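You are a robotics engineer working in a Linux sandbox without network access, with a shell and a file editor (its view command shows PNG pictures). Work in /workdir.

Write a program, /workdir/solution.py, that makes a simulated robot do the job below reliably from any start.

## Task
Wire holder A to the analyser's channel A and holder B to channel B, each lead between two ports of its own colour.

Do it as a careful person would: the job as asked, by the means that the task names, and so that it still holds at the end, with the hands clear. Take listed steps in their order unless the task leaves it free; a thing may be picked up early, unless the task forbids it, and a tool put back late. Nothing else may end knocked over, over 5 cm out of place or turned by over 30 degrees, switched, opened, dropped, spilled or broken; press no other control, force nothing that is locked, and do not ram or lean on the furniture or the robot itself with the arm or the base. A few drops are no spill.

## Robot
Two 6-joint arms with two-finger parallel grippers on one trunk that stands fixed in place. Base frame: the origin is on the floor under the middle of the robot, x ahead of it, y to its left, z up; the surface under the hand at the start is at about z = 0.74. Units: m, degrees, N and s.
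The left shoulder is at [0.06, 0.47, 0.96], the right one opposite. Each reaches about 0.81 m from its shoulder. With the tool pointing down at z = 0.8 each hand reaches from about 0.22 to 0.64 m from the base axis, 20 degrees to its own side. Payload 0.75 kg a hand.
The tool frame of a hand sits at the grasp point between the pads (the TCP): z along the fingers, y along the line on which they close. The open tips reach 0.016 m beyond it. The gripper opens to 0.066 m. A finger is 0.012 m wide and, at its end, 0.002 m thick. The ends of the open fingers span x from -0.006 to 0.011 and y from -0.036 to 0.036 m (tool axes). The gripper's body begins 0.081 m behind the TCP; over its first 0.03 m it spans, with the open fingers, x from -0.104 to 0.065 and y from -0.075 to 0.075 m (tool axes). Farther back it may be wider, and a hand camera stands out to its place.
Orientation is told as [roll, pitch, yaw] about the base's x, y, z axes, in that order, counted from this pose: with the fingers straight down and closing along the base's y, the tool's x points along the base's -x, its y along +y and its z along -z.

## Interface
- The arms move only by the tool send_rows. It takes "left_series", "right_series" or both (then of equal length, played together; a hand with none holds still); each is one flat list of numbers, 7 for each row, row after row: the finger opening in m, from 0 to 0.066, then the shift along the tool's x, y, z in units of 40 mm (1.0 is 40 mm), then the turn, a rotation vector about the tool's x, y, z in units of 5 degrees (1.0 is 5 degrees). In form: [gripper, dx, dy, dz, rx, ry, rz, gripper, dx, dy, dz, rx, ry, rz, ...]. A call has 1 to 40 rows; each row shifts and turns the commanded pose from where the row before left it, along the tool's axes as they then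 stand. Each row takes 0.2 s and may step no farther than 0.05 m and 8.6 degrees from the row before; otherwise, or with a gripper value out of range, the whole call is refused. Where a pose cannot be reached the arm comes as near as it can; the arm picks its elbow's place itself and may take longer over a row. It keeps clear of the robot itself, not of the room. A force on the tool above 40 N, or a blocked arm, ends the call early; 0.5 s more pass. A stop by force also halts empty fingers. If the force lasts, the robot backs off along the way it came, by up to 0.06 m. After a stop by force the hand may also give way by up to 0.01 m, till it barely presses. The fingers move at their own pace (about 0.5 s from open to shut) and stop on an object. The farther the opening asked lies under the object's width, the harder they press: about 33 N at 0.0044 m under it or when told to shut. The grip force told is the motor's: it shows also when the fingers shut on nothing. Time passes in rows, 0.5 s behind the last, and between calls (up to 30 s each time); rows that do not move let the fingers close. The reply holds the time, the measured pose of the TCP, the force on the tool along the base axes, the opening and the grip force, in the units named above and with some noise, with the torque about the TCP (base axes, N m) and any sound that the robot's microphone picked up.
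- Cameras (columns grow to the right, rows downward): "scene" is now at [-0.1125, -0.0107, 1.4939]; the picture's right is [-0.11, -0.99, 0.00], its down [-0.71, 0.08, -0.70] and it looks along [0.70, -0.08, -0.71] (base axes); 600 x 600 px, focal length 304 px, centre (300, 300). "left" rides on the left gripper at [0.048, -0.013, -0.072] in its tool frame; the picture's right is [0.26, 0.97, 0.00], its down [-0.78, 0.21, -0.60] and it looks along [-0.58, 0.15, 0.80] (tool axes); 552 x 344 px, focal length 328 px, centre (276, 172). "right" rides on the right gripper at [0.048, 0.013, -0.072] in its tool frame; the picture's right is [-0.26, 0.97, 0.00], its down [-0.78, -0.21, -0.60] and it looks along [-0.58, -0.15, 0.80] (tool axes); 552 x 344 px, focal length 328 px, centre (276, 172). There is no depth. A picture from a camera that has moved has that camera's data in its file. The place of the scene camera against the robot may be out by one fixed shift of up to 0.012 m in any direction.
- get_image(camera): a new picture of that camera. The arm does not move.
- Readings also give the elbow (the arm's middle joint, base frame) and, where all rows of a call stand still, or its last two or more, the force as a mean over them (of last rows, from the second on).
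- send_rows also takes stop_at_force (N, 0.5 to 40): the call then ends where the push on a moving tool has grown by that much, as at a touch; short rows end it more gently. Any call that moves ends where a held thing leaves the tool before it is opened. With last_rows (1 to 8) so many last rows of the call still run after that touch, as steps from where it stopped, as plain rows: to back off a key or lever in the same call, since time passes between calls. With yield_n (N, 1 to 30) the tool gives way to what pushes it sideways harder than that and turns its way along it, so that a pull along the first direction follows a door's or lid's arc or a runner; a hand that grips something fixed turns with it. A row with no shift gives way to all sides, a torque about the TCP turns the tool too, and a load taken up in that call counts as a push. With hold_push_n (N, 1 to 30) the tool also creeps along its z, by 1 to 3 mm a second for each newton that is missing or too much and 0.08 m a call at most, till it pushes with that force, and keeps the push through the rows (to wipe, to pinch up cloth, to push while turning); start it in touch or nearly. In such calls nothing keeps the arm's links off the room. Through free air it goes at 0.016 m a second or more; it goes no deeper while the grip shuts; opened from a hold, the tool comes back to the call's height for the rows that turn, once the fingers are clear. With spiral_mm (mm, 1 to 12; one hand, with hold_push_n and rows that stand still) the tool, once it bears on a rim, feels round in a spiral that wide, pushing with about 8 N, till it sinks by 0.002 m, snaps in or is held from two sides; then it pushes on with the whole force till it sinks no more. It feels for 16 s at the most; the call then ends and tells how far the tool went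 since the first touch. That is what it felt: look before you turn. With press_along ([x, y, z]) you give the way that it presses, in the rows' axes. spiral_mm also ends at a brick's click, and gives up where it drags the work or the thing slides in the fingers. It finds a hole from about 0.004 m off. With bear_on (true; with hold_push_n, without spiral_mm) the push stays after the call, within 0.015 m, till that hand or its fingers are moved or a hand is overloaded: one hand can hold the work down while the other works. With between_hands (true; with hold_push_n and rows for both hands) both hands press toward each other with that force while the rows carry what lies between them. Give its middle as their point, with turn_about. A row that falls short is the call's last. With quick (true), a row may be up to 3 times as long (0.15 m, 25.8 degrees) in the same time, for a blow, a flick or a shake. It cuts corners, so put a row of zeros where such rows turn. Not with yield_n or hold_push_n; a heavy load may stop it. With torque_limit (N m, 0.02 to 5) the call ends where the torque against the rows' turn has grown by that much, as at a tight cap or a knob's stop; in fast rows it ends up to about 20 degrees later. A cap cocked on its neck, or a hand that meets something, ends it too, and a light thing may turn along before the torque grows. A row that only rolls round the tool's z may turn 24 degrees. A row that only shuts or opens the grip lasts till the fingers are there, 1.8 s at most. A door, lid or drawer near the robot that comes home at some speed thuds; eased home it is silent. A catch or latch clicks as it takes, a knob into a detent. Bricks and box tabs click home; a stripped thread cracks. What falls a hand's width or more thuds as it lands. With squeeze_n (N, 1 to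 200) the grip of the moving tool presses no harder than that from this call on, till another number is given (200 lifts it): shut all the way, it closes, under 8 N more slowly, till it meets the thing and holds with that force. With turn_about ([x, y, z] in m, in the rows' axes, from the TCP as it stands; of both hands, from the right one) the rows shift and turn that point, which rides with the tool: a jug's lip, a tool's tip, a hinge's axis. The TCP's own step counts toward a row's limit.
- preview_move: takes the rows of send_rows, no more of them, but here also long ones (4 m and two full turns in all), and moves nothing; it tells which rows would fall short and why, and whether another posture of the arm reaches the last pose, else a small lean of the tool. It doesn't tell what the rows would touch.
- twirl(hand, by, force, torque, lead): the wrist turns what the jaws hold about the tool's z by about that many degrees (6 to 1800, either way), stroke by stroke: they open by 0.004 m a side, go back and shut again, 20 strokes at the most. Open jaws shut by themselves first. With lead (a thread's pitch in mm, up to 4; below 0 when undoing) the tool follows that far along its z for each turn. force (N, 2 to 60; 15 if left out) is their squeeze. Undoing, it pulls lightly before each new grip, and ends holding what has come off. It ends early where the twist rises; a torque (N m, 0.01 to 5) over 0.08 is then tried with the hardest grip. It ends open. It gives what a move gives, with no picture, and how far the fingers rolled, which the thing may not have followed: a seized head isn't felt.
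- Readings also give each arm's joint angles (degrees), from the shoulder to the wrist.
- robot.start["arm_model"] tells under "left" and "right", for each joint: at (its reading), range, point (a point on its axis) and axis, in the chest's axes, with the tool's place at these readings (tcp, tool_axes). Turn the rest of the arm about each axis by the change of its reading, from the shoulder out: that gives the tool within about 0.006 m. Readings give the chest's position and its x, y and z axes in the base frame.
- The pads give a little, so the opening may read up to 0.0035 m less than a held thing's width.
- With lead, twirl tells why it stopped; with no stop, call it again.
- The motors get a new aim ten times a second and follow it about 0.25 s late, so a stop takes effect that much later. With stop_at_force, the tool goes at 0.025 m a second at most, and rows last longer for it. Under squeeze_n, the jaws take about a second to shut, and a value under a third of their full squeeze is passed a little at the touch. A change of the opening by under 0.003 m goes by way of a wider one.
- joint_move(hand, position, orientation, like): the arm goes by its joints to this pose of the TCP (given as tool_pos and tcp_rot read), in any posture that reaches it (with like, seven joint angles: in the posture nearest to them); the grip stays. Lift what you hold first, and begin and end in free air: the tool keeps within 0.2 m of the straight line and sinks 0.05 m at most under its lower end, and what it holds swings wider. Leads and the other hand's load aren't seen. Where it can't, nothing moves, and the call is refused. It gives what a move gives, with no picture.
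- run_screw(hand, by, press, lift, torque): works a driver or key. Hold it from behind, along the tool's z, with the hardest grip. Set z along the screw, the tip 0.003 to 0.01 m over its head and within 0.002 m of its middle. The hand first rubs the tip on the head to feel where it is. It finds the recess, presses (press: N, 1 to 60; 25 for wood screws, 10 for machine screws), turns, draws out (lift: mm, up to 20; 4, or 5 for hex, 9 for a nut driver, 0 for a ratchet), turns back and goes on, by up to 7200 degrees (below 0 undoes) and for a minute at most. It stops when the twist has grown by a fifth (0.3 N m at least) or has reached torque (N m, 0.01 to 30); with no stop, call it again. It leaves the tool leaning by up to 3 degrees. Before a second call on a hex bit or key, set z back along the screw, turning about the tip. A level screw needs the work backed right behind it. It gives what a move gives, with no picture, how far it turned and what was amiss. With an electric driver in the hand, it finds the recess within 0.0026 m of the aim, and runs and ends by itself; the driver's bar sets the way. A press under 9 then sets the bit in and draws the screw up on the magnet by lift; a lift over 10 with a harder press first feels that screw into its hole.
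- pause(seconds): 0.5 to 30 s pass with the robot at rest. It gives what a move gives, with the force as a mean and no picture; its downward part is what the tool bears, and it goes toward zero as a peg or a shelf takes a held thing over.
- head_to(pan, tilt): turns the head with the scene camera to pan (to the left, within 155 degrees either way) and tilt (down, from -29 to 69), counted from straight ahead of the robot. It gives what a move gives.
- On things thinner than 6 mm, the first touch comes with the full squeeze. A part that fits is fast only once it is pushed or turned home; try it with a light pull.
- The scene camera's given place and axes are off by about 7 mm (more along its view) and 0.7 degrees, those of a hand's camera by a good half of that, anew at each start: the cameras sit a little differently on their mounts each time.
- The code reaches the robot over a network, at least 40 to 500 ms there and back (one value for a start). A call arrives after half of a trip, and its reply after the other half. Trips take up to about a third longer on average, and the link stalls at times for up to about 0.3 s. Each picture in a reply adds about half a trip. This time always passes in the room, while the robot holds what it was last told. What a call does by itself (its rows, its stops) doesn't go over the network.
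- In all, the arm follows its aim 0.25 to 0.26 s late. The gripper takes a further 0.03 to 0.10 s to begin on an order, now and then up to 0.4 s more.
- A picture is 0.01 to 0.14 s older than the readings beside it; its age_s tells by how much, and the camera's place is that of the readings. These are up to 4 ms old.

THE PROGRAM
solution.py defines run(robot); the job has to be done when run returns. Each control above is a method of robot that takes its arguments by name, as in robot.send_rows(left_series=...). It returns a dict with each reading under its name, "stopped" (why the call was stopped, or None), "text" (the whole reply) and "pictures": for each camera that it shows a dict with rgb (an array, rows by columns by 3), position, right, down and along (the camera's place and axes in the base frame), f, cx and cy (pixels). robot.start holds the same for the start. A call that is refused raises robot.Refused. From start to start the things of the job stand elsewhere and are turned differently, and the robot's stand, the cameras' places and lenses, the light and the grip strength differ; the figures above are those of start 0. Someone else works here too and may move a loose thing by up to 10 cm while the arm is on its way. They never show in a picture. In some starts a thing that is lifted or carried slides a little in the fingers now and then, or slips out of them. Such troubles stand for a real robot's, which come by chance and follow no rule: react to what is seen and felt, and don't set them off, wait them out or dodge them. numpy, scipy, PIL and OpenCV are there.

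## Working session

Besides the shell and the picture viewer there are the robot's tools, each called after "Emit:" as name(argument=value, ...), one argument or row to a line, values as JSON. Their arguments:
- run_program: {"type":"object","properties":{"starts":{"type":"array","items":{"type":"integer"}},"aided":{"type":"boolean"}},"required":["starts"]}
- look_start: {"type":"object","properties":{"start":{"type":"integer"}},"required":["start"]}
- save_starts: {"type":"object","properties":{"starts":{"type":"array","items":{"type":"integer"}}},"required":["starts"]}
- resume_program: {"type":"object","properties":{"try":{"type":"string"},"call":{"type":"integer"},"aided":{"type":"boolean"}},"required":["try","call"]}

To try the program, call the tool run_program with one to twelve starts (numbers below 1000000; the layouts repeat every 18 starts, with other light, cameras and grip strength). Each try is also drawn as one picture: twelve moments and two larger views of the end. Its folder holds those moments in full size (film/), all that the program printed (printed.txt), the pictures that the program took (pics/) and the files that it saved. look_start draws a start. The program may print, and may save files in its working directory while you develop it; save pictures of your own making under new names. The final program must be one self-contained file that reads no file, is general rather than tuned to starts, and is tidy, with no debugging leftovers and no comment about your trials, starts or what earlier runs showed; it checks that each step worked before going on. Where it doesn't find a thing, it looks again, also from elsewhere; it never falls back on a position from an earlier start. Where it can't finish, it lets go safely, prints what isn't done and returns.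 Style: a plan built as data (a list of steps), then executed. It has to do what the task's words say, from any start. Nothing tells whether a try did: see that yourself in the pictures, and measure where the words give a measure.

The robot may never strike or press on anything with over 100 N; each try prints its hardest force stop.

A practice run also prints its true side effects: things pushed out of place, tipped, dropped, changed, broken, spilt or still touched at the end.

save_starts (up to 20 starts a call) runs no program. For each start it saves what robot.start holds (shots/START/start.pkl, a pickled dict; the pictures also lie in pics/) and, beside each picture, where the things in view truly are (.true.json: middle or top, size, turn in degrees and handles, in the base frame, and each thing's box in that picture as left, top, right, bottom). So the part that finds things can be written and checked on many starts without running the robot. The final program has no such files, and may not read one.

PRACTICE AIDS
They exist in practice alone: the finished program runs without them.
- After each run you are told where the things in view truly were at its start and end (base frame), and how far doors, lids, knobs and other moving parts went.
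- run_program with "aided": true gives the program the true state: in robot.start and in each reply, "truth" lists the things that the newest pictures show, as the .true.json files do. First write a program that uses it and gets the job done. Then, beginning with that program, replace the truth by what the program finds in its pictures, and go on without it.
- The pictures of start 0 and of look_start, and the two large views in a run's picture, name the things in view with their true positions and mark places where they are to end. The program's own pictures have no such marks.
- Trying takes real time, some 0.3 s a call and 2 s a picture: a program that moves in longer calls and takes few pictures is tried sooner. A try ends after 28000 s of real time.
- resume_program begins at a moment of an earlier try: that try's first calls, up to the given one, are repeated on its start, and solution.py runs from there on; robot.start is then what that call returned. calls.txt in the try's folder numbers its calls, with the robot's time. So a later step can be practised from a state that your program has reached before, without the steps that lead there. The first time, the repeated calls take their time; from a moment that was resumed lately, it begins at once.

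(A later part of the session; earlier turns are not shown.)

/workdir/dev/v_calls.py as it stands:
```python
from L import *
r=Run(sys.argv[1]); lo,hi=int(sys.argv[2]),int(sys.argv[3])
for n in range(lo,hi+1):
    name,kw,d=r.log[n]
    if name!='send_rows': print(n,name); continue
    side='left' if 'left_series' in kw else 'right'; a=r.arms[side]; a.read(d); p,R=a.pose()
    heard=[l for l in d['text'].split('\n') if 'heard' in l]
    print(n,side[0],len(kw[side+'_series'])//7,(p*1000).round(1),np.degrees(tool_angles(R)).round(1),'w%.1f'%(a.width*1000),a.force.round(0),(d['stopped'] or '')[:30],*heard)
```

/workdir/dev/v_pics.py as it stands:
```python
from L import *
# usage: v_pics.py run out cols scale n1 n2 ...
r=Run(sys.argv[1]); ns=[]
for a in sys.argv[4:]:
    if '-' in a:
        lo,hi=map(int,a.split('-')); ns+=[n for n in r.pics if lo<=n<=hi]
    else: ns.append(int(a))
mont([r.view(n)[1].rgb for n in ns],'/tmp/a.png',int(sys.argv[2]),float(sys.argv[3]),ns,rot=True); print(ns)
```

View /tmp/a.png

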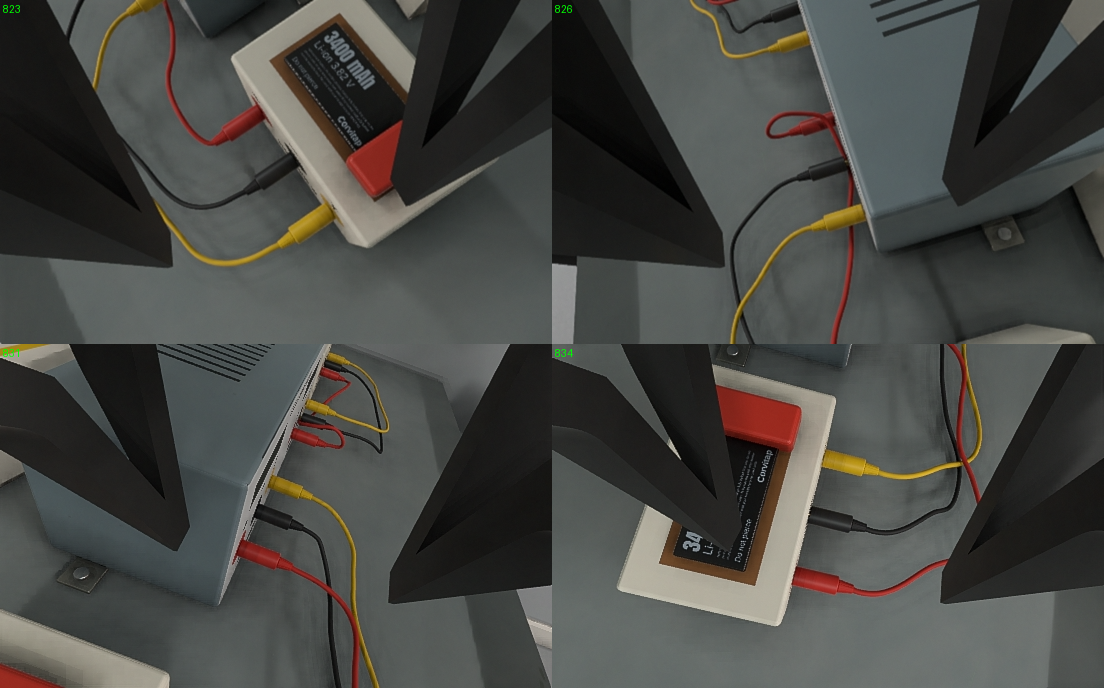

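Emit:
run_program(
  starts=[409,410,411,414,415,416,402,403,404,405,406,408],
)

```text
start 409: the program ran to its end; ended at 843 s after 678 calls; force stops 0; side effects: none; picture: runs/022_start409/film.png
truly, at the start (base frame, m): red lead middle [0.328, 0.15, 0.743]; red plug middle [0.33, 0.317, 0.746], turned 115.0 degrees; red plug middle [0.326, -0.017, 0.746], turned 159.0 degrees; black lead middle [0.389, 0.072, 0.743]; black plug middle [0.365, 0.237, 0.746], turned 141.0 degrees; black plug middle [0.414, -0.094, 0.746], turned -173.0 degrees; yellow lead middle [0.457, 0.16, 0.743]; yellow plug middle [0.44, 0.325, 0.746], turned 170.0 degrees; yellow plug middle [0.474, -0.005, 0.746], turned 147.0 degrees; red lead middle [0.287, -0.314, 0.744]; red plug middle [0.332, -0.154, 0.746], turned 50.0 degrees; red plug middle [0.27, -0.482, 0.746], turned 166.0 degrees; black lead middle [0.481, -0.364, 0.743]; black plug middle [0.449, -0.2, 0.746], turned 140.0 degrees; black plug middle [0.513, -0.527, 0.746], turned -171.0 degrees; yellow lead middle [0.282, -0.242, 0.743]
truly, at the end (base frame, m): red lead middle [0.423, 0.131, 0.774]; red plug middle [0.499, 0.23, 0.785], turned -90.0 degrees; red plug middle [0.498, 0.025, 0.785], turned -89.0 degrees; black lead middle [0.423, 0.09, 0.777]; black plug middle [0.499, 0.19, 0.785], turned -91.0 degrees; yellow lead middle [0.426, 0.054, 0.772]; yellow plug middle [0.498, 0.15, 0.785], turned -90.0 degrees; red lead middle [0.422, -0.247, 0.771]; black lead middle [0.426, -0.287, 0.768]; black plug middle [0.499, -0.39, 0.785], turned 89.0 degrees; yellow lead middle [0.423, -0.324, 0.774]; yellow plug middle [0.497, -0.43, 0.785], turned -88.0 degrees; sealed battery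 carton middle [0.44, 0.582, 0.8], turned 0.0 degrees; sealed battery carton middle [0.44, 0.638, 0.8], turned 0.0 degrees; carton comb middle [0.44, 0.61, 0.755], turned -90.0 degrees; yellow shelf tray right inner wall middle [0.44, 0.73, 0.741], turned to -0.0 degrees (shut 90.0, open 0.0)
truly, parts that move: yellow shelf tray right inner wall turns from 90 (shut) to 0 (open) degrees: -0 at the start, -0 to -0 on the way, -0 at the end
[678 843s] Both holders are wired.

start 410: the program ran to its end; ended at 1165 s after 687 calls; force stops 0; side effects: none; picture: runs/022_start410/film.png
truly, at the start (base frame, m): red lead middle [0.264, 0.191, 0.743]; red plug middle [0.26, 0.358, 0.746], turned 117.0 degrees; red plug middle [0.268, 0.024, 0.746], turned 161.0 degrees; black lead middle [0.316, 0.158, 0.743]; black plug middle [0.304, 0.324, 0.746], turned 133.0 degrees; black plug middle [0.327, -0.009, 0.746], turned -178.0 degrees; yellow lead middle [0.363, 0.229, 0.743]; yellow plug middle [0.376, 0.394, 0.746], turned 160.0 degrees; yellow plug middle [0.35, 0.063, 0.746], turned 137.0 degrees; red lead middle [0.415, -0.266, 0.743]; red plug middle [0.406, -0.1, 0.746], turned 119.0 degrees; red plug middle [0.423, -0.433, 0.746], turned 162.0 degrees; black lead middle [0.299, -0.254, 0.743]; black plug middle [0.29, -0.087, 0.746], turned 178.0 degrees; black plug middle [0.297, -0.42, 0.746], turned 4.0 degrees; yellow lead middle [0.322, -0.359, 0.743]
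truly, at the end (base frame, m): red lead middle [0.373, 0.181, 0.774]; red plug middle [0.449, 0.28, 0.785], turned -90.0 degrees; red plug middle [0.449, 0.075, 0.785], turned -88.0 degrees; black lead middle [0.373, 0.141, 0.774]; black plug middle [0.449, 0.24, 0.785], turned -91.0 degrees; yellow lead middle [0.374, 0.102, 0.772]; yellow plug middle [0.447, 0.2, 0.785], turned -90.0 degrees; yellow plug middle [0.448, -0.005, 0.785], turned -90.0 degrees; red lead middle [0.394, -0.206, 0.767]; red plug middle [0.448, -0.095, 0.785], turned 91.0 degrees; red plug middle [0.448, -0.3, 0.785], turned 90.0 degrees; black lead middle [0.375, -0.234, 0.771]; black plug middle [0.449, -0.135, 0.785], turned 100.0 degrees; black plug middle [0.449, -0.34, 0.785], turned 81.0 degrees; yellow lead middle [0.387, -0.282, 0.773]; yellow plug middle [0.448, -0.175, 0.785], turned 92.0 degrees
[687 1164s] Both holders are wired.

start 411: the program ran to its end; ended at 1089 s after 709 calls; force stops 0; side effects: none; picture: runs/022_start411/film.png
truly, at the start (base frame, m): red lead middle [0.245, 0.105, 0.743]; red plug middle [0.232, 0.271, 0.746], turned 120.0 degrees; red plug middle [0.258, -0.062, 0.746], turned 164.0 degrees; black lead middle [0.346, 0.058, 0.743]; black plug middle [0.312, 0.221, 0.746], turned 144.0 degrees; black plug middle [0.38, -0.106, 0.746], turned -180.0 degrees; yellow lead middle [0.409, 0.134, 0.743]; yellow plug middle [0.407, 0.3, 0.746], turned 165.0 degrees; yellow plug middle [0.411, -0.032, 0.746], turned 142.0 degrees; red lead middle [0.375, -0.446, 0.743]; red plug middle [0.314, -0.291, 0.746], turned 142.0 degrees; red plug middle [0.436, -0.602, 0.746], turned -179.0 degrees; black lead middle [0.337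, -0.324, 0.743]; black plug middle [0.307, -0.159, 0.746], turned 151.0 degrees; yellow lead middle [0.362, -0.512, 0.745]; yellow plug middle [0.388, -0.349, 0.746], turned 171.0 degrees
truly, at the end (base frame, m): red lead middle [0.373, 0.08, 0.776]; red plug middle [0.449, 0.18, 0.785], turned -91.0 degrees; red plug middle [0.449, -0.025, 0.785], turned -89.0 degrees; black lead middle [0.373, 0.041, 0.774]; black plug middle [0.448, 0.14, 0.785], turned 112.0 degrees; yellow lead middle [0.376, 0.005, 0.772]; yellow plug middle [0.447, 0.1, 0.785], turned 91.0 degrees; red lead middle [0.393, -0.3, 0.765]; red plug middle [0.449, -0.4, 0.785], turned -89.0 degrees; black lead middle [0.381, -0.331, 0.771]; black plug middle [0.448, -0.44, 0.785], turned -89.0 degrees; yellow lead middle [0.376, -0.372, 0.772]; yellow plug middle [0.448, -0.48, 0.785], turned -92.0 degrees; sealed battery carton middle [0.39, 0.532, 0.8], turned 0.0 degrees; sealed battery carton middle [0.39, 0.588, 0.8], turned 0.0 degrees; carton comb middle [0.39, 0.56, 0.755], turned -90.0 degrees
[709 1089s] Both holders are wired.

start 414: the program ran to its end; ended at 1377 s after 900 calls; force stops 1, the hardest at 40 N; side effects: none; picture: runs/022_start414/film.png
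truly, at the start (base frame, m): red lead middle [0.338, 0.228, 0.743]; red plug middle [0.364, 0.393, 0.746], turned 29.0 degrees; red plug middle [0.323, 0.061, 0.746], turned 166.0 degrees; black lead middle [0.331, 0.06, 0.743]; black plug middle [0.354, 0.226, 0.746], turned 154.0 degrees; black plug middle [0.297, -0.103, 0.746], turned 166.0 degrees; yellow lead middle [0.416, 0.162, 0.743]; yellow plug middle [0.403, 0.328, 0.746], turned 169.0 degrees; yellow plug middle [0.43, -0.003, 0.746], turned 146.0 degrees; red lead middle [0.44, -0.247, 0.743]; red plug middle [0.414, -0.082, 0.746], turned 131.0 degrees; red plug middle [0.467, -0.412, 0.746], turned 32.0 degrees; black lead middle [0.468, -0.38, 0.743]; black plug middle [0.437, -0.213, 0.746], turned 21.0 degrees; black plug middle [0.536, -0.532, 0.746], turned -166.0 degrees; yellow lead middle [0.328, -0.339, 0.743]
truly, at the end (base frame, m): red lead middle [0.423, 0.13, 0.774]; red plug middle [0.498, 0.23, 0.785], turned 91.0 degrees; red plug middle [0.499, 0.025, 0.785], turned -80.0 degrees; black lead middle [0.429, 0.088, 0.77]; black plug middle [0.498, 0.19, 0.785], turned -90.0 degrees; black plug middle [0.499, -0.015, 0.785], turned -90.0 degrees; yellow lead middle [0.43, 0.057, 0.772]; yellow plug middle [0.498, 0.15, 0.785], turned -91.0 degrees; yellow plug middle [0.498, -0.054, 0.785], turned -91.0 degrees; red lead middle [0.427, -0.243, 0.763]; red plug middle [0.499, -0.145, 0.785], turned -87.0 degrees; red plug middle [0.499, -0.35, 0.785], turned -91.0 degrees; black lead middle [0.424, -0.289, 0.769]; black plug middle [0.499, -0.185, 0.785], turned -90.0 degrees; black plug middle [0.499, -0.39, 0.785], turned -88.0 degrees; yellow lead middle [0.421, -0.327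, 0.77]
[900 1377s] Both holders are wired.

start 415: the program ran to its end; ended at 853 s after 663 calls; force stops 0; side effects: none; picture: runs/022_start415/film.png
truly, at the start (base frame, m): red lead middle [0.278, 0.086, 0.743]; red plug middle [0.288, 0.252, 0.746], turned 112.0 degrees; red plug middle [0.267, -0.081, 0.746], turned 156.0 degrees; black lead middle [0.414, 0.073, 0.743]; black plug middle [0.398, 0.239, 0.746], turned 82.0 degrees; black plug middle [0.436, -0.093, 0.746], turned -178.0 degrees; yellow lead middle [0.48, 0.208, 0.743]; yellow plug middle [0.521, 0.369, 0.746], turned 150.0 degrees; yellow plug middle [0.439, 0.047, 0.746], turned 82.0 degrees; red lead middle [0.468, -0.233, 0.743]; red plug middle [0.479, -0.066, 0.746], turned 112.0 degrees; red plug middle [0.457, -0.399, 0.746], turned 156.0 degrees; black lead middle [0.394, -0.275, 0.743]; black plug middle [0.376, -0.109, 0.746], turned 135.0 degrees; black plug middle [0.412, -0.441, 0.746], turned -176.0 degrees; yellow lead middle [0.333, -0.331, 0.743]
truly, at the end (base frame, m): red lead middle [0.423, 0.13, 0.773]; red plug middle [0.499, 0.23, 0.785], turned -91.0 degrees; red plug middle [0.499, 0.025, 0.785], turned 118.0 degrees; black lead middle [0.424, 0.088, 0.771]; black plug middle [0.498, 0.19, 0.785], turned -88.0 degrees; black plug middle [0.499, -0.015, 0.785], turned -90.0 degrees; yellow lead middle [0.426, 0.055, 0.768]; yellow plug middle [0.497, 0.15, 0.785], turned 94.0 degrees; yellow plug middle [0.498, -0.054, 0.785], turned -91.0 degrees; red lead middle [0.425, -0.246, 0.771]; red plug middle [0.499, -0.145, 0.785], turned 91.0 degrees; red plug middle [0.499, -0.35, 0.785], turned 90.0 degrees; black lead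 middle [0.423, -0.284, 0.774]; black plug middle [0.499, -0.185, 0.785], turned -90.0 degrees; black plug middle [0.499, -0.39, 0.785], turned -90.0 degrees; yellow lead middle [0.424, -0.326, 0.773]
[663 853s] Both holders are wired.

start 416: the program ran to its end; ended at 777 s after 627 calls; force stops 0; side effects: none; picture: runs/022_start416/film.png
truly, at the start (base frame, m): red lead middle [0.331, 0.062, 0.743]; red plug middle [0.316, 0.228, 0.746], turned 121.0 degrees; red plug middle [0.347, -0.104, 0.746], turned 165.0 degrees; black lead middle [0.42, 0.085, 0.743]; black plug middle [0.437, 0.251, 0.746], turned 123.0 degrees; black plug middle [0.403, -0.081, 0.746], turned 172.0 degrees; yellow lead middle [0.497, 0.015, 0.743]; yellow plug middle [0.517, 0.179, 0.746], turned 158.0 degrees; yellow plug middle [0.478, -0.15, 0.746], turned 135.0 degrees; red lead middle [0.381, -0.373, 0.743]; red plug middle [0.334, -0.213, 0.746], turned 134.0 degrees; red plug middle [0.429, -0.533, 0.746], turned 175.0 degrees; black lead middle [0.475, -0.405, 0.743]; black plug middle [0.484, -0.239, 0.746], turned 128.0 degrees; black plug middle [0.466, -0.572, 0.746], turned 165.0 degrees; yellow lead middle [0.435, -0.502, 0.743]
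truly, at the end (base frame, m): red lead middle [0.473, 0.031, 0.775]; red plug middle [0.549, 0.13, 0.785], turned 90.0 degrees; red plug middle [0.548, -0.075, 0.785], turned -91.0 degrees; black lead middle [0.472, -0.008, 0.778]; black plug middle [0.548, 0.09, 0.785], turned -91.0 degrees; black plug middle [0.548, -0.115, 0.785], turned -89.0 degrees; yellow lead middle [0.474, -0.047, 0.773]; yellow plug middle [0.547, 0.05, 0.785], turned -90.0 degrees; yellow plug middle [0.548, -0.155, 0.785], turned -91.0 degrees; red lead middle [0.472, -0.345, 0.773]; red plug middle [0.548, -0.245, 0.785], turned 89.0 degrees; red plug middle [0.549, -0.45, 0.785], turned -92.0 degrees; black lead middle [0.478, -0.389, 0.771]; black plug middle [0.549, -0.285, 0.785], turned 91.0 degrees; black plug middle [0.549, -0.49, 0.785], turned 93.0 degrees; yellow lead middle [0.488, -0.432, 0.771]
[627 777s] Both holders are wired.

start 402: the program ran to its end; ended at 987 s after 757 calls; force stops 0; side effects: none; picture: runs/022_start402/film.png
truly, at the start (base frame, m): red lead middle [0.303, 0.102, 0.743]; red plug middle [0.321, 0.268, 0.746], turned 109.0 degrees; red plug middle [0.284, -0.064, 0.746], turned 153.0 degrees; black lead middle [0.375, 0.173, 0.743]; black plug middle [0.354, 0.339, 0.746], turned 136.0 degrees; black plug middle [0.395, 0.008, 0.746], turned -175.0 degrees; yellow lead middle [0.457, 0.102, 0.743]; yellow plug middle [0.486, 0.265, 0.746], turned 155.0 degrees; yellow plug middle [0.428, -0.062, 0.746], turned 131.0 degrees; red lead middle [0.468, -0.367, 0.746]; red plug middle [0.456, -0.2, 0.746], turned -176.0 degrees; red plug middle [0.481, -0.533, 0.746], turned 5.0 degrees; black lead middle [0.44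, -0.297, 0.743]; black plug middle [0.412, -0.133, 0.746], turned 173.0 degrees; black plug middle [0.468, -0.462, 0.746], turned 18.0 degrees; yellow lead middle [0.331, -0.292, 0.743]
truly, at the end (base frame, m): red lead middle [0.422, 0.13, 0.775]; red plug middle [0.499, 0.23, 0.785], turned -94.0 degrees; black lead middle [0.428, 0.093, 0.763]; black plug middle [0.498, 0.19, 0.785], turned -90.0 degrees; yellow lead middle [0.426, 0.054, 0.77]; yellow plug middle [0.498, 0.15, 0.785], turned 90.0 degrees; red lead middle [0.442, -0.256, 0.772]; black lead middle [0.425, -0.283, 0.773]; black plug middle [0.498, -0.39, 0.785], turned -87.0 degrees; yellow lead middle [0.423, -0.324, 0.775]; yellow plug middle [0.498, -0.43, 0.785], turned -88.0 degrees; sealed battery carton middle [0.44, 0.582, 0.8], turned 0.0 degrees; sealed battery carton middle [0.44, 0.638, 0.8], turned 0.0 degrees; carton comb middle [0.44, 0.61, 0.755], turned -90.0 degrees; yellow shelf tray right inner wall middle [0.44, 0.73, 0.741], turned to -0.0 degrees (shut 90.0, open 0.0); yellow shelf tray right front ear middle [0.361, 0.791, 0.741], turned to 0.0 degrees (shut 90.0, open 0.0)
truly, parts that move: yellow shelf tray right inner wall turns from 90 (shut) to 0 (open) degrees: -0 at the start, -0 to -0 on the way, -0 at the end; yellow shelf tray right front ear turns from 90 (shut) to 0 (open) degrees: 0 at the start, 0 to 0 on the way, 0 at the end
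[757 987s] Both holders are wired.

start 403: the program ran to its end; ended at 1003 s after 805 calls; force stops 0; side effects: none; picture: runs/022_start403/film.png
truly, at the start (base frame, m): red lead middle [0.292, 0.015, 0.745]; red plug middle [0.306, 0.181, 0.746], turned 174.0 degrees; red plug middle [0.288, -0.152, 0.746], turned -1.0 degrees; black lead middle [0.342, 0.086, 0.743]; black plug middle [0.39, 0.245, 0.746], turned 141.0 degrees; black plug middle [0.293, -0.074, 0.746], turned -7.0 degrees; yellow lead middle [0.449, 0.119, 0.743]; yellow plug middle [0.479, 0.282, 0.746], turned 154.0 degrees; yellow plug middle [0.419, -0.045, 0.746], turned 131.0 degrees; red lead middle [0.422, -0.21, 0.744]; red plug middle [0.458, -0.046, 0.746], turned 167.0 degrees; red plug middle [0.388, -0.373, 0.746], turned -4.0 degrees; black lead middle [0.419, -0.332, 0.743]; black plug middle [0.436, -0.166, 0.746], turned -12.0 degrees; black plug middle [0.404, -0.498, 0.746], turned 174.0 degrees; yellow lead middle [0.313, -0.355, 0.743]
truly, at the end (base frame, m): red lead middle [0.425, 0.126, 0.775]; red plug middle [0.498, 0.23, 0.785], turned -92.0 degrees; red plug middle [0.498, 0.025, 0.785], turned 91.0 degrees; black lead middle [0.428, 0.092, 0.774]; black plug middle [0.499, 0.19, 0.785], turned -94.0 degrees; black plug middle [0.499, -0.015, 0.785], turned -89.0 degrees; yellow lead middle [0.428, 0.054, 0.768]; yellow plug middle [0.497, 0.15, 0.785], turned 90.0 degrees; yellow plug middle [0.498, -0.055, 0.785], turned 90.0 degrees; red lead middle [0.431, -0.239, 0.769]; red plug middle [0.499, -0.145, 0.785], turned -89.0 degrees; red plug middle [0.498, -0.35, 0.785], turned -90.0 degrees; black lead middle [0.437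, -0.295, 0.77]; black plug middle [0.498, -0.185, 0.785], turned 92.0 degrees; black plug middle [0.499, -0.39, 0.785], turned -90.0 degrees; yellow lead middle [0.428, -0.325, 0.772]
[805 1003s] Both holders are wired.

start 404: the program ran to its end; ended at 2650 s after 1891 calls; force stops 9, the hardest at 58 N; side effects: none; picture: runs/022_start404/film.png
truly, at the start (base frame, m): red lead middle [0.325, 0.252, 0.743]; red plug middle [0.315, 0.419, 0.746], turned 119.0 degrees; red plug middle [0.335, 0.085, 0.746], turned 163.0 degrees; black lead middle [0.414, 0.191, 0.743]; black plug middle [0.4, 0.357, 0.746], turned 145.0 degrees; black plug middle [0.428, 0.024, 0.746], turned 177.0 degrees; yellow lead middle [0.436, 0.252, 0.744]; yellow plug middle [0.485, 0.409, 0.746], turned 161.0 degrees; yellow plug middle [0.382, 0.097, 0.746], turned -23.0 degrees; red lead middle [0.29, -0.184, 0.743]; red plug middle [0.286, -0.017, 0.746], turned 119.0 degrees; red plug middle [0.295, -0.351, 0.746], turned 160.0 degrees; black lead middle [0.367, -0.227, 0.743]; black plug middle [0.372, -0.06, 0.746], turned 130.0 degrees; black plug middle [0.361, -0.394, 0.746], turned 167.0 degrees; yellow lead middle [0.314, -0.393, 0.743]
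truly, at the end (base frame, m): red lead middle [0.378, 0.189, 0.777]; red plug middle [0.448, 0.28, 0.785], turned 86.0 degrees; red plug middle [0.449, 0.075, 0.785], turned 90.0 degrees; black lead middle [0.404, 0.147, 0.791]; black plug middle [0.449, 0.24, 0.785], turned -89.0 degrees; black plug middle [0.448, 0.035, 0.785], turned -90.0 degrees; yellow lead middle [0.418, 0.121, 0.767]; yellow plug middle [0.445, 0.2, 0.785], turned -89.0 degrees; yellow plug middle [0.447, -0.005, 0.785], turned 89.0 degrees; red lead middle [0.372, -0.195, 0.775]; red plug middle [0.448, -0.095, 0.785], turned 91.0 degrees; red plug middle [0.448, -0.3, 0.785], turned 85.0 degrees; black lead middle [0.374, -0.234, 0.772]; black plug middle [0.449, -0.135, 0.785], turned 91.0 degrees; black plug middle [0.449, -0.34, 0.785], turned 125.0 degrees; yellow lead middle [0.388, -0.268, 0.786]
[1891 2650s] Both holders are wired.

start 405: the program ran to its end; ended at 1204 s after 928 calls; force stops 0; side effects: none; picture: runs/022_start405/film.png
truly, at the start (base frame, m): red lead middle [0.28, 0.122, 0.743]; red plug middle [0.272, 0.289, 0.746], turned 118.0 degrees; red plug middle [0.288, -0.045, 0.746], turned 162.0 degrees; black lead middle [0.419, 0.206, 0.743]; black plug middle [0.468, 0.366, 0.746], turned 112.0 degrees; black plug middle [0.37, 0.047, 0.746], turned 161.0 degrees; yellow lead middle [0.493, 0.175, 0.743]; yellow plug middle [0.519, 0.339, 0.746], turned 155.0 degrees; yellow plug middle [0.467, 0.011, 0.746], turned 132.0 degrees; red lead middle [0.399, -0.223, 0.743]; red plug middle [0.419, -0.057, 0.746], turned 109.0 degrees; red plug middle [0.38, -0.389, 0.746], turned 153.0 degrees; black lead middle [0.467,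 -0.3, 0.743]; black plug middle [0.484, -0.134, 0.746], turned 124.0 degrees; black plug middle [0.45, -0.466, 0.746], turned 172.0 degrees; yellow lead middle [0.292, -0.31, 0.743]
truly, at the end (base frame, m): red lead middle [0.422, 0.131, 0.775]; red plug middle [0.498, 0.025, 0.785], turned 96.0 degrees; black lead middle [0.427, 0.094, 0.773]; black plug middle [0.499, -0.015, 0.785], turned 88.0 degrees; yellow lead middle [0.427, 0.056, 0.77]; yellow plug middle [0.497, -0.055, 0.785], turned -92.0 degrees; red lead middle [0.424, -0.244, 0.776]; red plug middle [0.499, -0.145, 0.785], turned -86.0 degrees; red plug middle [0.499, -0.35, 0.785], turned 94.0 degrees; black lead middle [0.429, -0.289, 0.772]; black plug middle [0.499, -0.185, 0.785], turned -91.0 degrees; black plug middle [0.499, -0.39, 0.785], turned 91.0 degrees; yellow lead middle [0.424, -0.318, 0.775]; yellow plug middle [0.497, -0.225, 0.785], turned 92.0 degrees; yellow plug middle [0.497, -0.43, 0.785], turned 94.0 degrees; sealed battery carton middle [0.44, 0.582, 0.8], turned 0.0 degrees
[928 1204s] Both holders are wired.

start 406: the program ran to its end; ended at 1068 s after 788 calls; force stops 1, the hardest at 45 N; side effects: none; picture: runs/022_start406/film.png
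truly, at the start (base frame, m): red lead middle [0.359, 0.12, 0.743]; red plug middle [0.299, 0.276, 0.746], turned 29.0 degrees; red plug middle [0.426, -0.034, 0.746], turned -163.0 degrees; black lead middle [0.247, -0.014, 0.743]; black plug middle [0.222, 0.151, 0.746], turned 138.0 degrees; black plug middle [0.273, -0.179, 0.746], turned -173.0 degrees; yellow lead middle [0.394, -0.014, 0.743]; yellow plug middle [0.404, 0.144, 0.746], turned -22.0 degrees; yellow plug middle [0.4, -0.176, 0.746], turned 178.0 degrees; red lead middle [0.373, -0.488, 0.744]; red plug middle [0.409, -0.326, 0.746], turned -11.0 degrees; red plug middle [0.341, -0.653, 0.746], turned 167.0 degrees; black lead middle [0.398, -0.325, 0.743]; black plug middle [0.431, -0.161, 0.746], turned 57.0 degrees; black plug middle [0.386, -0.492, 0.746], turned 168.0 degrees; yellow lead middle [0.282, -0.433, 0.743]
truly, at the end (base frame, m): red lead middle [0.375, 0.033, 0.772]; red plug middle [0.449, 0.13, 0.785], turned -90.0 degrees; red plug middle [0.449, -0.075, 0.785], turned -90.0 degrees; black lead middle [0.374, -0.01, 0.773]; black plug middle [0.449, 0.09, 0.785], turned 91.0 degrees; black plug middle [0.449, -0.115, 0.785], turned 87.0 degrees; yellow lead middle [0.373, -0.049, 0.775]; yellow plug middle [0.447, 0.05, 0.785], turned -91.0 degrees; yellow plug middle [0.447, -0.155, 0.785], turned -89.0 degrees; red lead middle [0.412, -0.327, 0.78]; red plug middle [0.449, -0.245, 0.785], turned 89.0 degrees; red plug middle [0.449, -0.449, 0.785], turned -92.0 degrees; black lead middle [0.374, -0.395, 0.77]; black plug middle [0.449, -0.286, 0.785], turned 93.0 degrees; black plug middle [0.449, -0.49, 0.785], turned 93.0 degrees; yellow lead middle [0.375, -0.438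, 0.782]
[788 1068s] Both holders are wired.

start 408: the program ran to its end; ended at 907 s after 678 calls; force stops 0; side effects: none; picture: runs/022_start408/film.png
truly, at the start (base frame, m): red lead middle [0.265, 0.182, 0.743]; red plug middle [0.267, 0.348, 0.746], turned 115.0 degrees; red plug middle [0.264, 0.015, 0.746], turned 159.0 degrees; black lead middle [0.332, 0.201, 0.743]; black plug middle [0.329, 0.367, 0.746], turned 130.0 degrees; black plug middle [0.335, 0.034, 0.746], turned 179.0 degrees; yellow lead middle [0.41, 0.198, 0.743]; yellow plug middle [0.427, 0.363, 0.746], turned 159.0 degrees; yellow plug middle [0.393, 0.033, 0.746], turned 136.0 degrees; red lead middle [0.32, -0.336, 0.743]; red plug middle [0.33, -0.169, 0.746], turned 114.0 degrees; red plug middle [0.311, -0.503, 0.746], turned 156.0 degrees; black lead middle [0.365, -0.224, 0.743]; black plug middle [0.383, -0.058, 0.746], turned 124.0 degrees; black plug middle [0.347, -0.39, 0.746], turned 162.0 degrees; yellow lead middle [0.228, -0.198, 0.743]
truly, at the end (base frame, m): red lead middle [0.374, 0.181, 0.772]; red plug middle [0.449, 0.28, 0.785], turned 108.0 degrees; red plug middle [0.449, 0.075, 0.785], turned 91.0 degrees; black lead middle [0.375, 0.143, 0.776]; black plug middle [0.449, 0.24, 0.785], turned -91.0 degrees; black plug middle [0.449, 0.035, 0.785], turned -88.0 degrees; yellow lead middle [0.375, 0.103, 0.774]; yellow plug middle [0.448, 0.2, 0.785], turned 93.0 degrees; yellow plug middle [0.448, -0.005, 0.785], turned -90.0 degrees; red lead middle [0.396, -0.202, 0.769]; red plug middle [0.449, -0.095, 0.785], turned 90.0 degrees; red plug middle [0.449, -0.3, 0.785], turned -134.0 degrees; black lead middle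 [0.376, -0.237, 0.772]; black plug middle [0.449, -0.135, 0.785], turned -97.0 degrees; black plug middle [0.449, -0.34, 0.785], turned 90.0 degrees; yellow lead middle [0.373, -0.274, 0.775]
[678 907s] Both holders are wired.
```

```bash
cd /workdir/dev; python3 summ.py 022_start404 022_start406 022_start414 022_start405 022_start403 022_start410 2>&1 | cut -c1-170
```

```text
== 022_start404 [1891 2650s] Both holders are wired. | share min 0.33 max along 9.4 across 2.5 pitch 15.9 | pinch err [6.7 3.6 7.3]
    0 [None,5,None]  0 [None,2,None]  1 [None,3,1]  2 [1,1,None]  3 [1,1,1]  0 [None,None,None]  1 [None,3,2]  2 [1,0,None]  3 [1,0,1]  0 [1,1,None]  0 [1,1,None]  1 [1,3
   [618 878s]   Drag(yellow [0.382 0.162] -> [0.282 0.043] l)
   [629 898s] Planning anew: the fingers did not get hold of the yellow lead.
   [662 946s] Planning anew: the right arm was stopped on its way: stopped in row 2 (right hand): the force on the tool passed its li
   [685 974s]   Drag(yellow [0.389 0.181] -> [0.282 0.061] l)
   [763 1087s]    pushed False snap depth 17.8 [-0.8 -0.8] roll 0 F [-27.  -4.   2.]
   [783 1108s]    pushed False enter depth 2.2 [-0.4  1.7] roll 0 F [-20.   1.   2.]
   [803 1129s]    pushed False enter depth 2.4 [-0.6 -4.4] roll 0 F [-19.  -0.   2.]
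   [831 1157s]    pushed False snap depth 12.8 [-0.8 -0.3] roll 0 F [-27.   3.   5.]
   [833 1160s] Planning anew: the plug does not go into the yellow port of holder A.
   [835 1167s] Letting go: the left arm was stopped on its way: stopped in row 18 (left hand): the force on the tool passed its limit
   [844 1183s]   DrawOut(0black)
   [957 1338s]    pushed False snap depth 19.3 [-0.6 -1.2] roll 0 F [-30.   2.  -0.]
   [987 1368s]    pushed False snap depth 13.9 [-0.4 -1.2] roll 0 F [-26.   1.   6.]
   [989 1372s] Planning anew: the plug does not go into the yellow port of holder A.
   [991 1377s] Letting go: the left arm was stopped on its way: stopped in row 10 (left hand): the force on the tool passed its limit
   [1255 1737s] Planning anew: the right arm was stopped on its way: stopped in row 1 (right hand): the force on the tool passed its 
   [1303 1810s] Planning anew: the yellow plug is not where it was.
   [1343 1866s]   Drag(yellow [ 0.211 -0.383] -> [ 0.299 -0.507] r)
   [1460 2030s]   Drag(yellow [0.432 0.165] -> [0.299 0.061] l)
   [1471 2050s] Planning anew: the fingers did not get hold of the yellow lead.
   [1533 2142s]    pushed False enter depth 1.4 [-2.  -0.1] roll 0 F [-13. -14.   1.]
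   [1538 2148s] Planning anew: the yellow plug is not seen to sit in the fingers.
   [1540 2154s] Letting go: the left arm was stopped on its way: stopped in row 16 (left hand): the force on the tool passed its limi
   [1583 2227s] Planning anew: the yellow plug is not seen to sit in the fingers.
   [1705 2394s] Planning anew: the left arm was stopped on its way: stopped in row 5 (left hand): the force on the tool passed its li
   call 662 stopped in row 2 (right hand): the force on the tool passed its limit at 46 N (the reading 
   call 835 stopped in row 18 (left hand): the force on the tool passed its limit at 40 N (the reading 
   call 856  : pop
stops so far: 2, the hardest at 46
   call 991 stopped in row 10 (left hand): the force on the tool passed its limit at 40 N (the reading 
   call 994 stopped in row 3 (left hand): the force on the tool passed its limit at 40 N (the readings 
   call 995 stopped in row 2 (left hand): the force on the tool passed its limit at 40 N (the readings 
   call 996 stopped in row 3 (left hand): the force on the tool passed its limit at 40 N (the readings : pop
stops so far: 6, the hardest at 46
   call 1255 stopped in row 1 (right hand): the force on the tool passed its limit at 58 N (the reading 
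   call 1540 stopped in row 16 (left hand): the force on the tool passed its limit at 40 N (the reading 
   call 1585  : pop
stops so far: 8, the hardest at 58
   call 1705 stopped in row 5 (left hand): the force on the tool passed its limit at 49 N (the readings : pop
stops so far: 9, the hardest at 58
== 022_start406 [788 1068s] Both holders are wired. | share min 0.21 max along 8.9 across 4.5 pitch 9.9 | pinch err [2.4 3.2 2. ]
    2 [0,None,1]  3 [0,0,1]  2 [0,1,3]  1 [1,0,0]  0 [1,0,1]
   [347 481s] Planning anew: the black plug is not seen to sit in the fingers.
   [373 516s]   Drag(black [ 0.366 -0.378] -> [ 0.284 -0.515] r)
   [383 540s] Planning anew: the right arm was stopped on its way: stopped in row 16 (right hand): the force on the tool passed its l
   call 345 stopped (right hand): the held thing left the tool; the commanded pose is now the measured 
   call 383 stopped in row 16 (right hand): the force on the tool passed its limit at 45 N (the readin 
== 022_start414 [900 1377s] Both holders are wired. | share min 0.67 max along 2.4 across 1.8 pitch 1.9 | pinch err [5.1 3.5 2.7]
    3 [0,None,None]  2 [-1,0,0]  1 [0,0,1]  0 [1,2,0]  3 [0,1,0]  2 [-1,-1,0]  1 [0,0,0]  0 [0,1,0]
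   [700 1069s]   Drag(black [ 0.447 -0.395] -> [ 0.322 -0.326] r)
   [712 1091s] Planning anew: the right arm was stopped on its way: stopped in row 13 (right hand): the force on the tool passed its 
   call 712 stopped in row 13 (right hand): the force on the tool passed its limit at 40 N (the readin : pop
stops so far: 1, the hardest at 40
== 022_start405 [928 1204s] Both holders are wired. | share min 0.67 max along 2.6 across 2.9 pitch 4.1 | pinch err [2.4 1.4 3.3]
    3 [None,0,0]  2 [None,None,None]  0 [2,1,1]  1 [1,0,1]  2 [0,0,1]  3 [0,0,0]
   [299 405s]   Drag(black [ 0.454 -0.272] -> [ 0.359 -0.287] r)
   call 319  : pop
== 022_start403 [805 1003s] Both holders are wired. | share min 0.79 max along 2.5 across 3.9 pitch 3.8 | pinch err [1.7 2.2 3.9]
    0 [1,0,1]  1 [1,0,0]  2 [0,1,0]  3 [1,0,-1]
== 022_start410 [687 1164s] Both holders are wired. | share min 0.76 max along 3.2 across 3.5 pitch 4.0 | pinch err [2.6 1.7 1.2]
    3 [1,0,0]  2 [1,0,-1]  1 [1,1,0]  0 [0,0,0]
```

```bash
cd /workdir/dev; grep -v "fit \|pinched" /workdir/runs/022_start404/out.txt | grep -v "^\[[0-9 s]*\]   Take\|^\[[0-9 s]*\]   Seat\|^\[[0-9 s]*\]   LayDown" | cut -c1-210; python3 v_calls.py 022_start404 652 664 | cut -c1-130;  python3 v_calls.py 022_start404 1246 1257 | cut -c1-130
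```

```text
[34 52s] cal True [5, 4] of 9 moved [-10. -13. -14. -16.]
[99 152s] cal True [15, 15] of 30 moved [-12. -14. -15. -18.]
[119 180s] PLAN Take(red [0.341 0.086] yaw-88 s1.19 l t18 r0 a-6 c0.0) LayDown([0.299 0.132] yaw-90)
[160 238s] PLAN Take(yellow [ 0.339 -0.233] yaw84 s1.19 r t18 r8 a-6 c0.2) LayDown([ 0.266 -0.365] yaw90)
[199 299s] PLAN Take(black [ 0.378 -0.066] yaw90 s1.18 r t18 r0 a-6 c0.0) Seat(2black) Take(black [ 0.366 -0.393] yaw-90 s1.07 r t18 r0 a-6 c0.1) Seat(3black)
[232 348s]    pushed True snap depth 16.6 [ 0.2 -0.1] roll 0 F [-15.  -3.  -1.]
[264 390s]    pushed True snap depth 16.7 [-0.4 -1. ] roll -10 F [-16.  -4.  -0.]
[287 419s] PLAN Take(red [ 0.292 -0.023] yaw92 s1.20 r t18 r0 a-6 c0.0) Seat(2red) Take(red [ 0.299 -0.351] yaw-88 s1.19 r t18 r0 a-1 c0.3) Seat(3red)
[319 465s]    pushed True snap depth 15.0 [0.1 0.6] roll 0 F [-17.  -1.  -3.]
[354 510s]    pushed True snap depth 15.3 [0.1 0.5] roll -10 F [-15.   1.  -2.]
[377 539s] PLAN Take(yellow [ 0.283 -0.558] yaw-134 s1.07 r t11 r0 a-6 c0.3) Seat(3yellow)
[410 592s]    pushed True snap depth 13.5 [-0.3 -0.7] roll -10 F [-17.  -1.  -1.]
[433 621s] PLAN Take(yellow [0.389 0.096] yaw-114 s1.17 l t11 r8 a-8 c0.4) LayDown([0.282 0.203] yaw-90)
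[474 683s] PLAN Take(black [0.408 0.352] yaw94 s1.13 l t11 r0 a-6 c0.1) Seat(0black) Take(black [0.433 0.023] yaw-84 s1.14 l t18 r27 a-6 c2.5) Seat(1black)
[505 726s]    pushed True snap depth 16.1 [ 0.  -1.1] roll 0 F [-16.   4.   1.]
[540 772s]    pushed True snap depth 15.6 [ 1.2 -0.3] roll 0 F [-18.   8.   0.]
[563 800s] PLAN Take(yellow [0.284 0.195] yaw-92 s0.96 l t18 r-8 a-6 c0.3) Seat(1yellow)
[595 848s]    pushed True snap depth 16.5 [-0.6 -0.9] roll 0 F [-17.   5.  -1.]
[618 878s] PLAN Drag(yellow [0.382 0.162] -> [0.282 0.043] l)
[618 878s]   Drag(yellow [0.382 0.162] -> [0.282 0.043] l)
[629 898s] Planning anew: the fingers did not get hold of the yellow lead.
[652 929s] PLAN Take(yellow [ 0.263 -0.345] yaw10 s1.18 r t11 r27 a-10 c4.8) Seat(2yellow)
[662 946s] Planning anew: the right arm was stopped on its way: stopped in row 2 (right hand): the force on the tool passed its limit at 46 N (the readings are from after the stop); the commanded pose is now th
[685 974s] PLAN Drag(yellow [0.389 0.181] -> [0.282 0.061] l)
[685 974s]   Drag(yellow [0.389 0.181] -> [0.282 0.061] l)
[719 1035s] PLAN Take(yellow [0.377 0.184] yaw78 s1.07 l t18 r0 a-6 c0.0) Seat(0yellow)
[763 1087s]    pushed False snap depth 17.8 [-0.8 -0.8] roll 0 F [-27.  -4.   2.]
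[783 1108s]    pushed False enter depth 2.2 [-0.4  1.7] roll 0 F [-20.   1.   2.]
[803 1129s]    pushed False enter depth 2.4 [-0.6 -4.4] roll 0 F [-19.  -0.   2.]
[831 1157s]    pushed False snap depth 12.8 [-0.8 -0.3] roll 0 F [-27.   3.   5.]
[833 1160s] Planning anew: the plug does not go into the yellow port of holder A.
[835 1167s] Letting go: the left arm was stopped on its way: stopped in row 18 (left hand): the force on the tool passed its limit at 40 N (the readings are from after the stop); the commanded pose is now the m
[844 1183s]    gaps 0 [None, 5, None]
[844 1183s]   DrawOut(0black)
[875 1220s]    pushed True snap depth 16.0 [ 0.1 -1.3] roll 0 F [-14.   1.   0.]
[881 1229s]    gaps 0 [None, 2, None]
[884 1233s]    gaps 1 [None, 3, 1]
[889 1244s]    gaps 2 [1, 1, None]
[892 1247s]    gaps 3 [1, 1, 1]
[912 1274s] PLAN Take(yellow [0.373 0.205] yaw162 s1.18 l t11 r-8 a-10 c2.3) Seat(0yellow)
[957 1338s]    pushed False snap depth 19.3 [-0.6 -1.2] roll 0 F [-30.   2.  -0.]
[987 1368s]    pushed False snap depth 13.9 [-0.4 -1.2] roll 0 F [-26.   1.   6.]
[989 1372s] Planning anew: the plug does not go into the yellow port of holder A.
[991 1377s] Letting go: the left arm was stopped on its way: stopped in row 10 (left hand): the force on the tool passed its limit at 40 N (the readings are from after the stop); the commanded pose is now the m
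[1002 1395s]    gaps 0 [None, None, None]
[1005 1399s]    gaps 1 [None, 3, 2]
[1010 1410s]    gaps 2 [1, 0, None]
[1013 1414s]    gaps 3 [1, 0, 1]
[1033 1440s] PLAN Take(black [0.382 0.25 ] yaw26 s0.94 l t18 r0 a-6 c0.0) LayDown([0.299 0.239] yaw90)
[1076 1499s] PLAN Take(red [0.323 0.416] yaw92 s1.19 l t18 r0 a-6 c0.1) Seat(0red) Take(red [0.295 0.122] yaw-120 s1.19 l t18 r0 a-6 c0.0) Seat(1red)
[1109 1544s]    pushed True snap depth 16.2 [0.2 0.1] roll 10 F [-16.   1.  -2.]
[1143 1591s]    pushed True snap depth 16.3 [-0.2  0.2] roll 0 F [-15.   6.  -1.]
[1166 1619s] PLAN Take(black [0.304 0.235] yaw68 s1.10 l t18 r0 a-6 c0.0) Seat(0black)
[1201 1662s]    pushed True snap depth 15.4 [0.2 0.5] roll 0 F [-16.  -1.   0.]
[1224 1691s] PLAN
[1244 1716s] PLAN Take(yellow [ 0.263 -0.345] yaw12 s1.18 r t11 r27 a-10 c4.4) Seat(2yellow)
[1255 1737s] Planning anew: the right arm was stopped on its way: stopped in row 1 (right hand): the force on the tool passed its limit at 58 N (the readings are from after the stop); the commanded pose is now 
[1278 1766s] PLAN
[1298 1791s] PLAN Take(yellow [0.405 0.183] yaw-178 s0.93 l t-14 r0 a-10 c2.9) LayDown([0.315 0.168] yaw0)
[1303 1810s] Planning anew: the yellow plug is not where it was.
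[1323 1841s] PLAN
[1343 1866s] PLAN Drag(yellow [ 0.211 -0.383] -> [ 0.299 -0.507] r)
[1343 1866s]   Drag(yellow [ 0.211 -0.383] -> [ 0.299 -0.507] r)
[1383 1933s] PLAN Take(yellow [ 0.283 -0.441] yaw88 s1.15 r t18 r8 a-6 c0.2) Seat(2yellow)
[1417 1977s]    pushed True snap depth 15.1 [ 0.2 -0.8] roll 0 F [-20.  -3.   0.]
[1440 2005s] PLAN
[1460 2030s] PLAN Drag(yellow [0.432 0.165] -> [0.299 0.061] l)
[1460 2030s]   Drag(yellow [0.432 0.165] -> [0.299 0.061] l)
[1471 2050s] Planning anew: the fingers did not get hold of the yellow lead.
[1494 2081s] PLAN Take(yellow [0.404 0.186] yaw162 s0.82 l t11 r-21 a-10 c2.3) Seat(0yellow)
[1533 2142s]    pushed False enter depth 1.4 [-2.  -0.1] roll 0 F [-13. -14.   1.]
[1538 2148s] Planning anew: the yellow plug is not seen to sit in the fingers.
[1540 2154s] Letting go: the left arm was stopped on its way: stopped in row 16 (left hand): the force on the tool passed its limit at 40 N (the readings are from after the stop); the commanded pose is now the 
[1546 2171s]    gaps 0 [1, 1, None]
[1566 2197s] PLAN Take(yellow [0.356 0.138] yaw-128 s0.88 l t18 r0 a-1 c2.5) Seat(0yellow)
[1583 2227s] Planning anew: the yellow plug is not seen to sit in the fingers.
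[1594 2251s]    gaps 0 [1, 1, None]
[1600 2260s]    gaps 1 [1, 3, None]
[1605 2270s]    gaps 2 [1, 0, 0]
[1608 2273s]    gaps 3 [2, 1, 1]
[1628 2299s] PLAN Take(yellow [0.314 0.165] yaw58 s0.98 l t18 r0 a-1 c4.2) Seat(0yellow)
[1666 2343s]    pushed True snap depth 15.2 [0.3 0.9] roll 0 F [-30.   4.   0.]
[1689 2372s] PLAN Take(yellow [0.406 0.066] yaw-46 s0.94 l t18 r0 a-10 c0.8) Seat(1yellow)
[1705 2394s] Planning anew: the left arm was stopped on its way: stopped in row 5 (left hand): the force on the tool passed its limit at 49 N (the readings are from after the stop); the commanded pose is now th
[1711 2403s]    gaps 0 [1, 2, 3]
[1717 2412s]    gaps 1 [1, None, None]
[1722 2421s]    gaps 2 [1, 1, 0]
[1725 2424s]    gaps 3 [1, 1, 1]
[1745 2451s] PLAN Take(black [0.405 0.03 ] yaw-24 s1.08 l t18 r0 a-8 c0.1) LayDown([0.315 0.026] yaw-90)
[1784 2507s] PLAN Take(yellow [0.392 0.066] yaw-66 s0.94 l t18 r8 a-6 c0.4) Seat(1yellow)
[1819 2550s]    pushed True snap depth 16.0 [-1.  -0.6] roll -10 F [-18.  -6.   1.]
[1842 2579s] PLAN Take(black [0.319 0.028] yaw-66 s1.17 l t18 r0 a-6 c0.0) Seat(1black)
[1872 2617s]    pushed True snap depth 15.6 [-0.3  0. ] roll 0 F [-14.   2.   2.]
[1878 2627s]    gaps 0 [1, 1, 2]
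[1881 2630s]    gaps 1 [1, 1, 1]
[1886 2641s]    gaps 2 [1, 1, 0]
[1889 2645s]    gaps 3 [1, 0, 1]
[1891 2650s] Both holders are wired.
652 get_image
653 joint_move
654 r 8 [ 246.  -361.3  849.2] [ 10.3 -14.   14.4] w65.9 [ 2. -0.  3.] 
655 get_image
656 joint_move
657 r 8 [ 261.9 -362.6  783.2] [10.2 11.1 26.9] w23.4 [1. 1. 3.] 
658 r 3 [ 259.6 -358.   770.8] [10.  10.7 26.8] w23.4 [ 0. -1.  3.] 
659 r 1 [ 262.1 -357.8  771.2] [ 9.2 10.9 27.1] w23.4 [-2. -0. -4.] 
660 r 1 [ 263.1 -357.6  773.3] [10.3 11.4 27. ] w23.4 [ 4. -1. -5.] 
661 r 2 [ 261.4 -355.   764.4] [10.2 11.3 26.7] w23.4 [ 1. -1.  3.] 
662 r 2 [ 259.8 -354.4  762.3] [10.2 11.1 26.6] w23.1 [-2. -6. 11.] stopped in row 2 (right hand):
663 r 1 [ 259.8 -354.2  762.4] [10.1 11.  26.7] w23.1 [-6. -3.  4.] 
664 r 4 [ 262.  -354.2  762.7] [10.2 11.3 26.7] w19.8 [-1. -1. -2.] 
1246 l 6 [ 259.2  501.8 1061.9] [-0.2  0.4  0.1] w66.1 [4. 0. 4.] 
1247 joint_move
1248 r 8 [ 244.1 -359.5  850.3] [ 11.7 -14.2  14.2] w65.9 [ 2. -1.  3.] 
1249 get_image
1250 joint_move
1251 r 8 [ 264.1 -364.6  782.9] [ 9.8 11.2 26.7] w23.4 [ 2. -1.  3.] 
1252 r 3 [ 262.5 -358.6  771.4] [ 9.6 10.8 26.8] w23.4 [ 1. -1.  2.] 
1253 r 1 [ 261.  -357.5  771.7] [ 9.7 10.6 26.9] w23.4 [ 1.  0. -6.] 
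1254 r 2 [ 260.9 -355.1  763.9] [ 9.9 11.  26.8] w23.4 [-0. -1.  3.] 
1255 r 1 [ 260.7 -354.9  762.4] [10.  11.2 27. ] w22.7 [-3. -3.  9.] stopped in row 1 (right hand):
1256 r 1 [ 260.7 -354.6  762.5] [ 9.7 11.1 26.8] w23.4 [-3. -2. -1.] 
1257 r 4 [ 260.6 -353.9  762. ] [ 9.7 10.9 26.5] w20.4 [-3. -1. -4.] 
```

View /workdir/runs/022_start404/film.png

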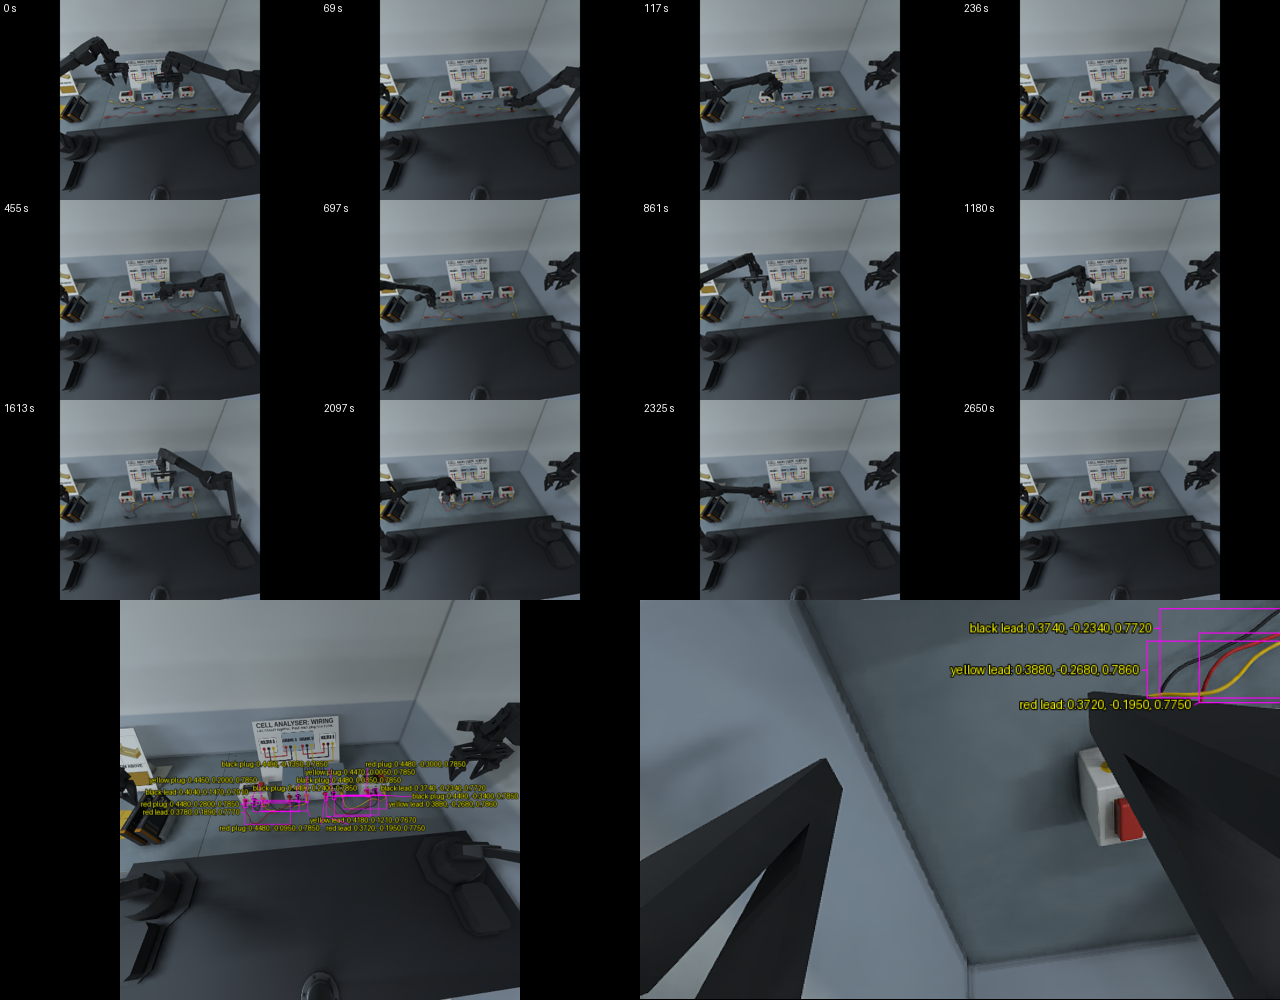

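```bash
cd /workdir/dev; rm -f /tmp/a.png; python3 v_pics.py 022_start404 3 0.75 655 700-850 
```

```text
[655, 702, 705, 708, 713, 716, 719, 724, 737, 768, 788, 808, 841, 844]
```

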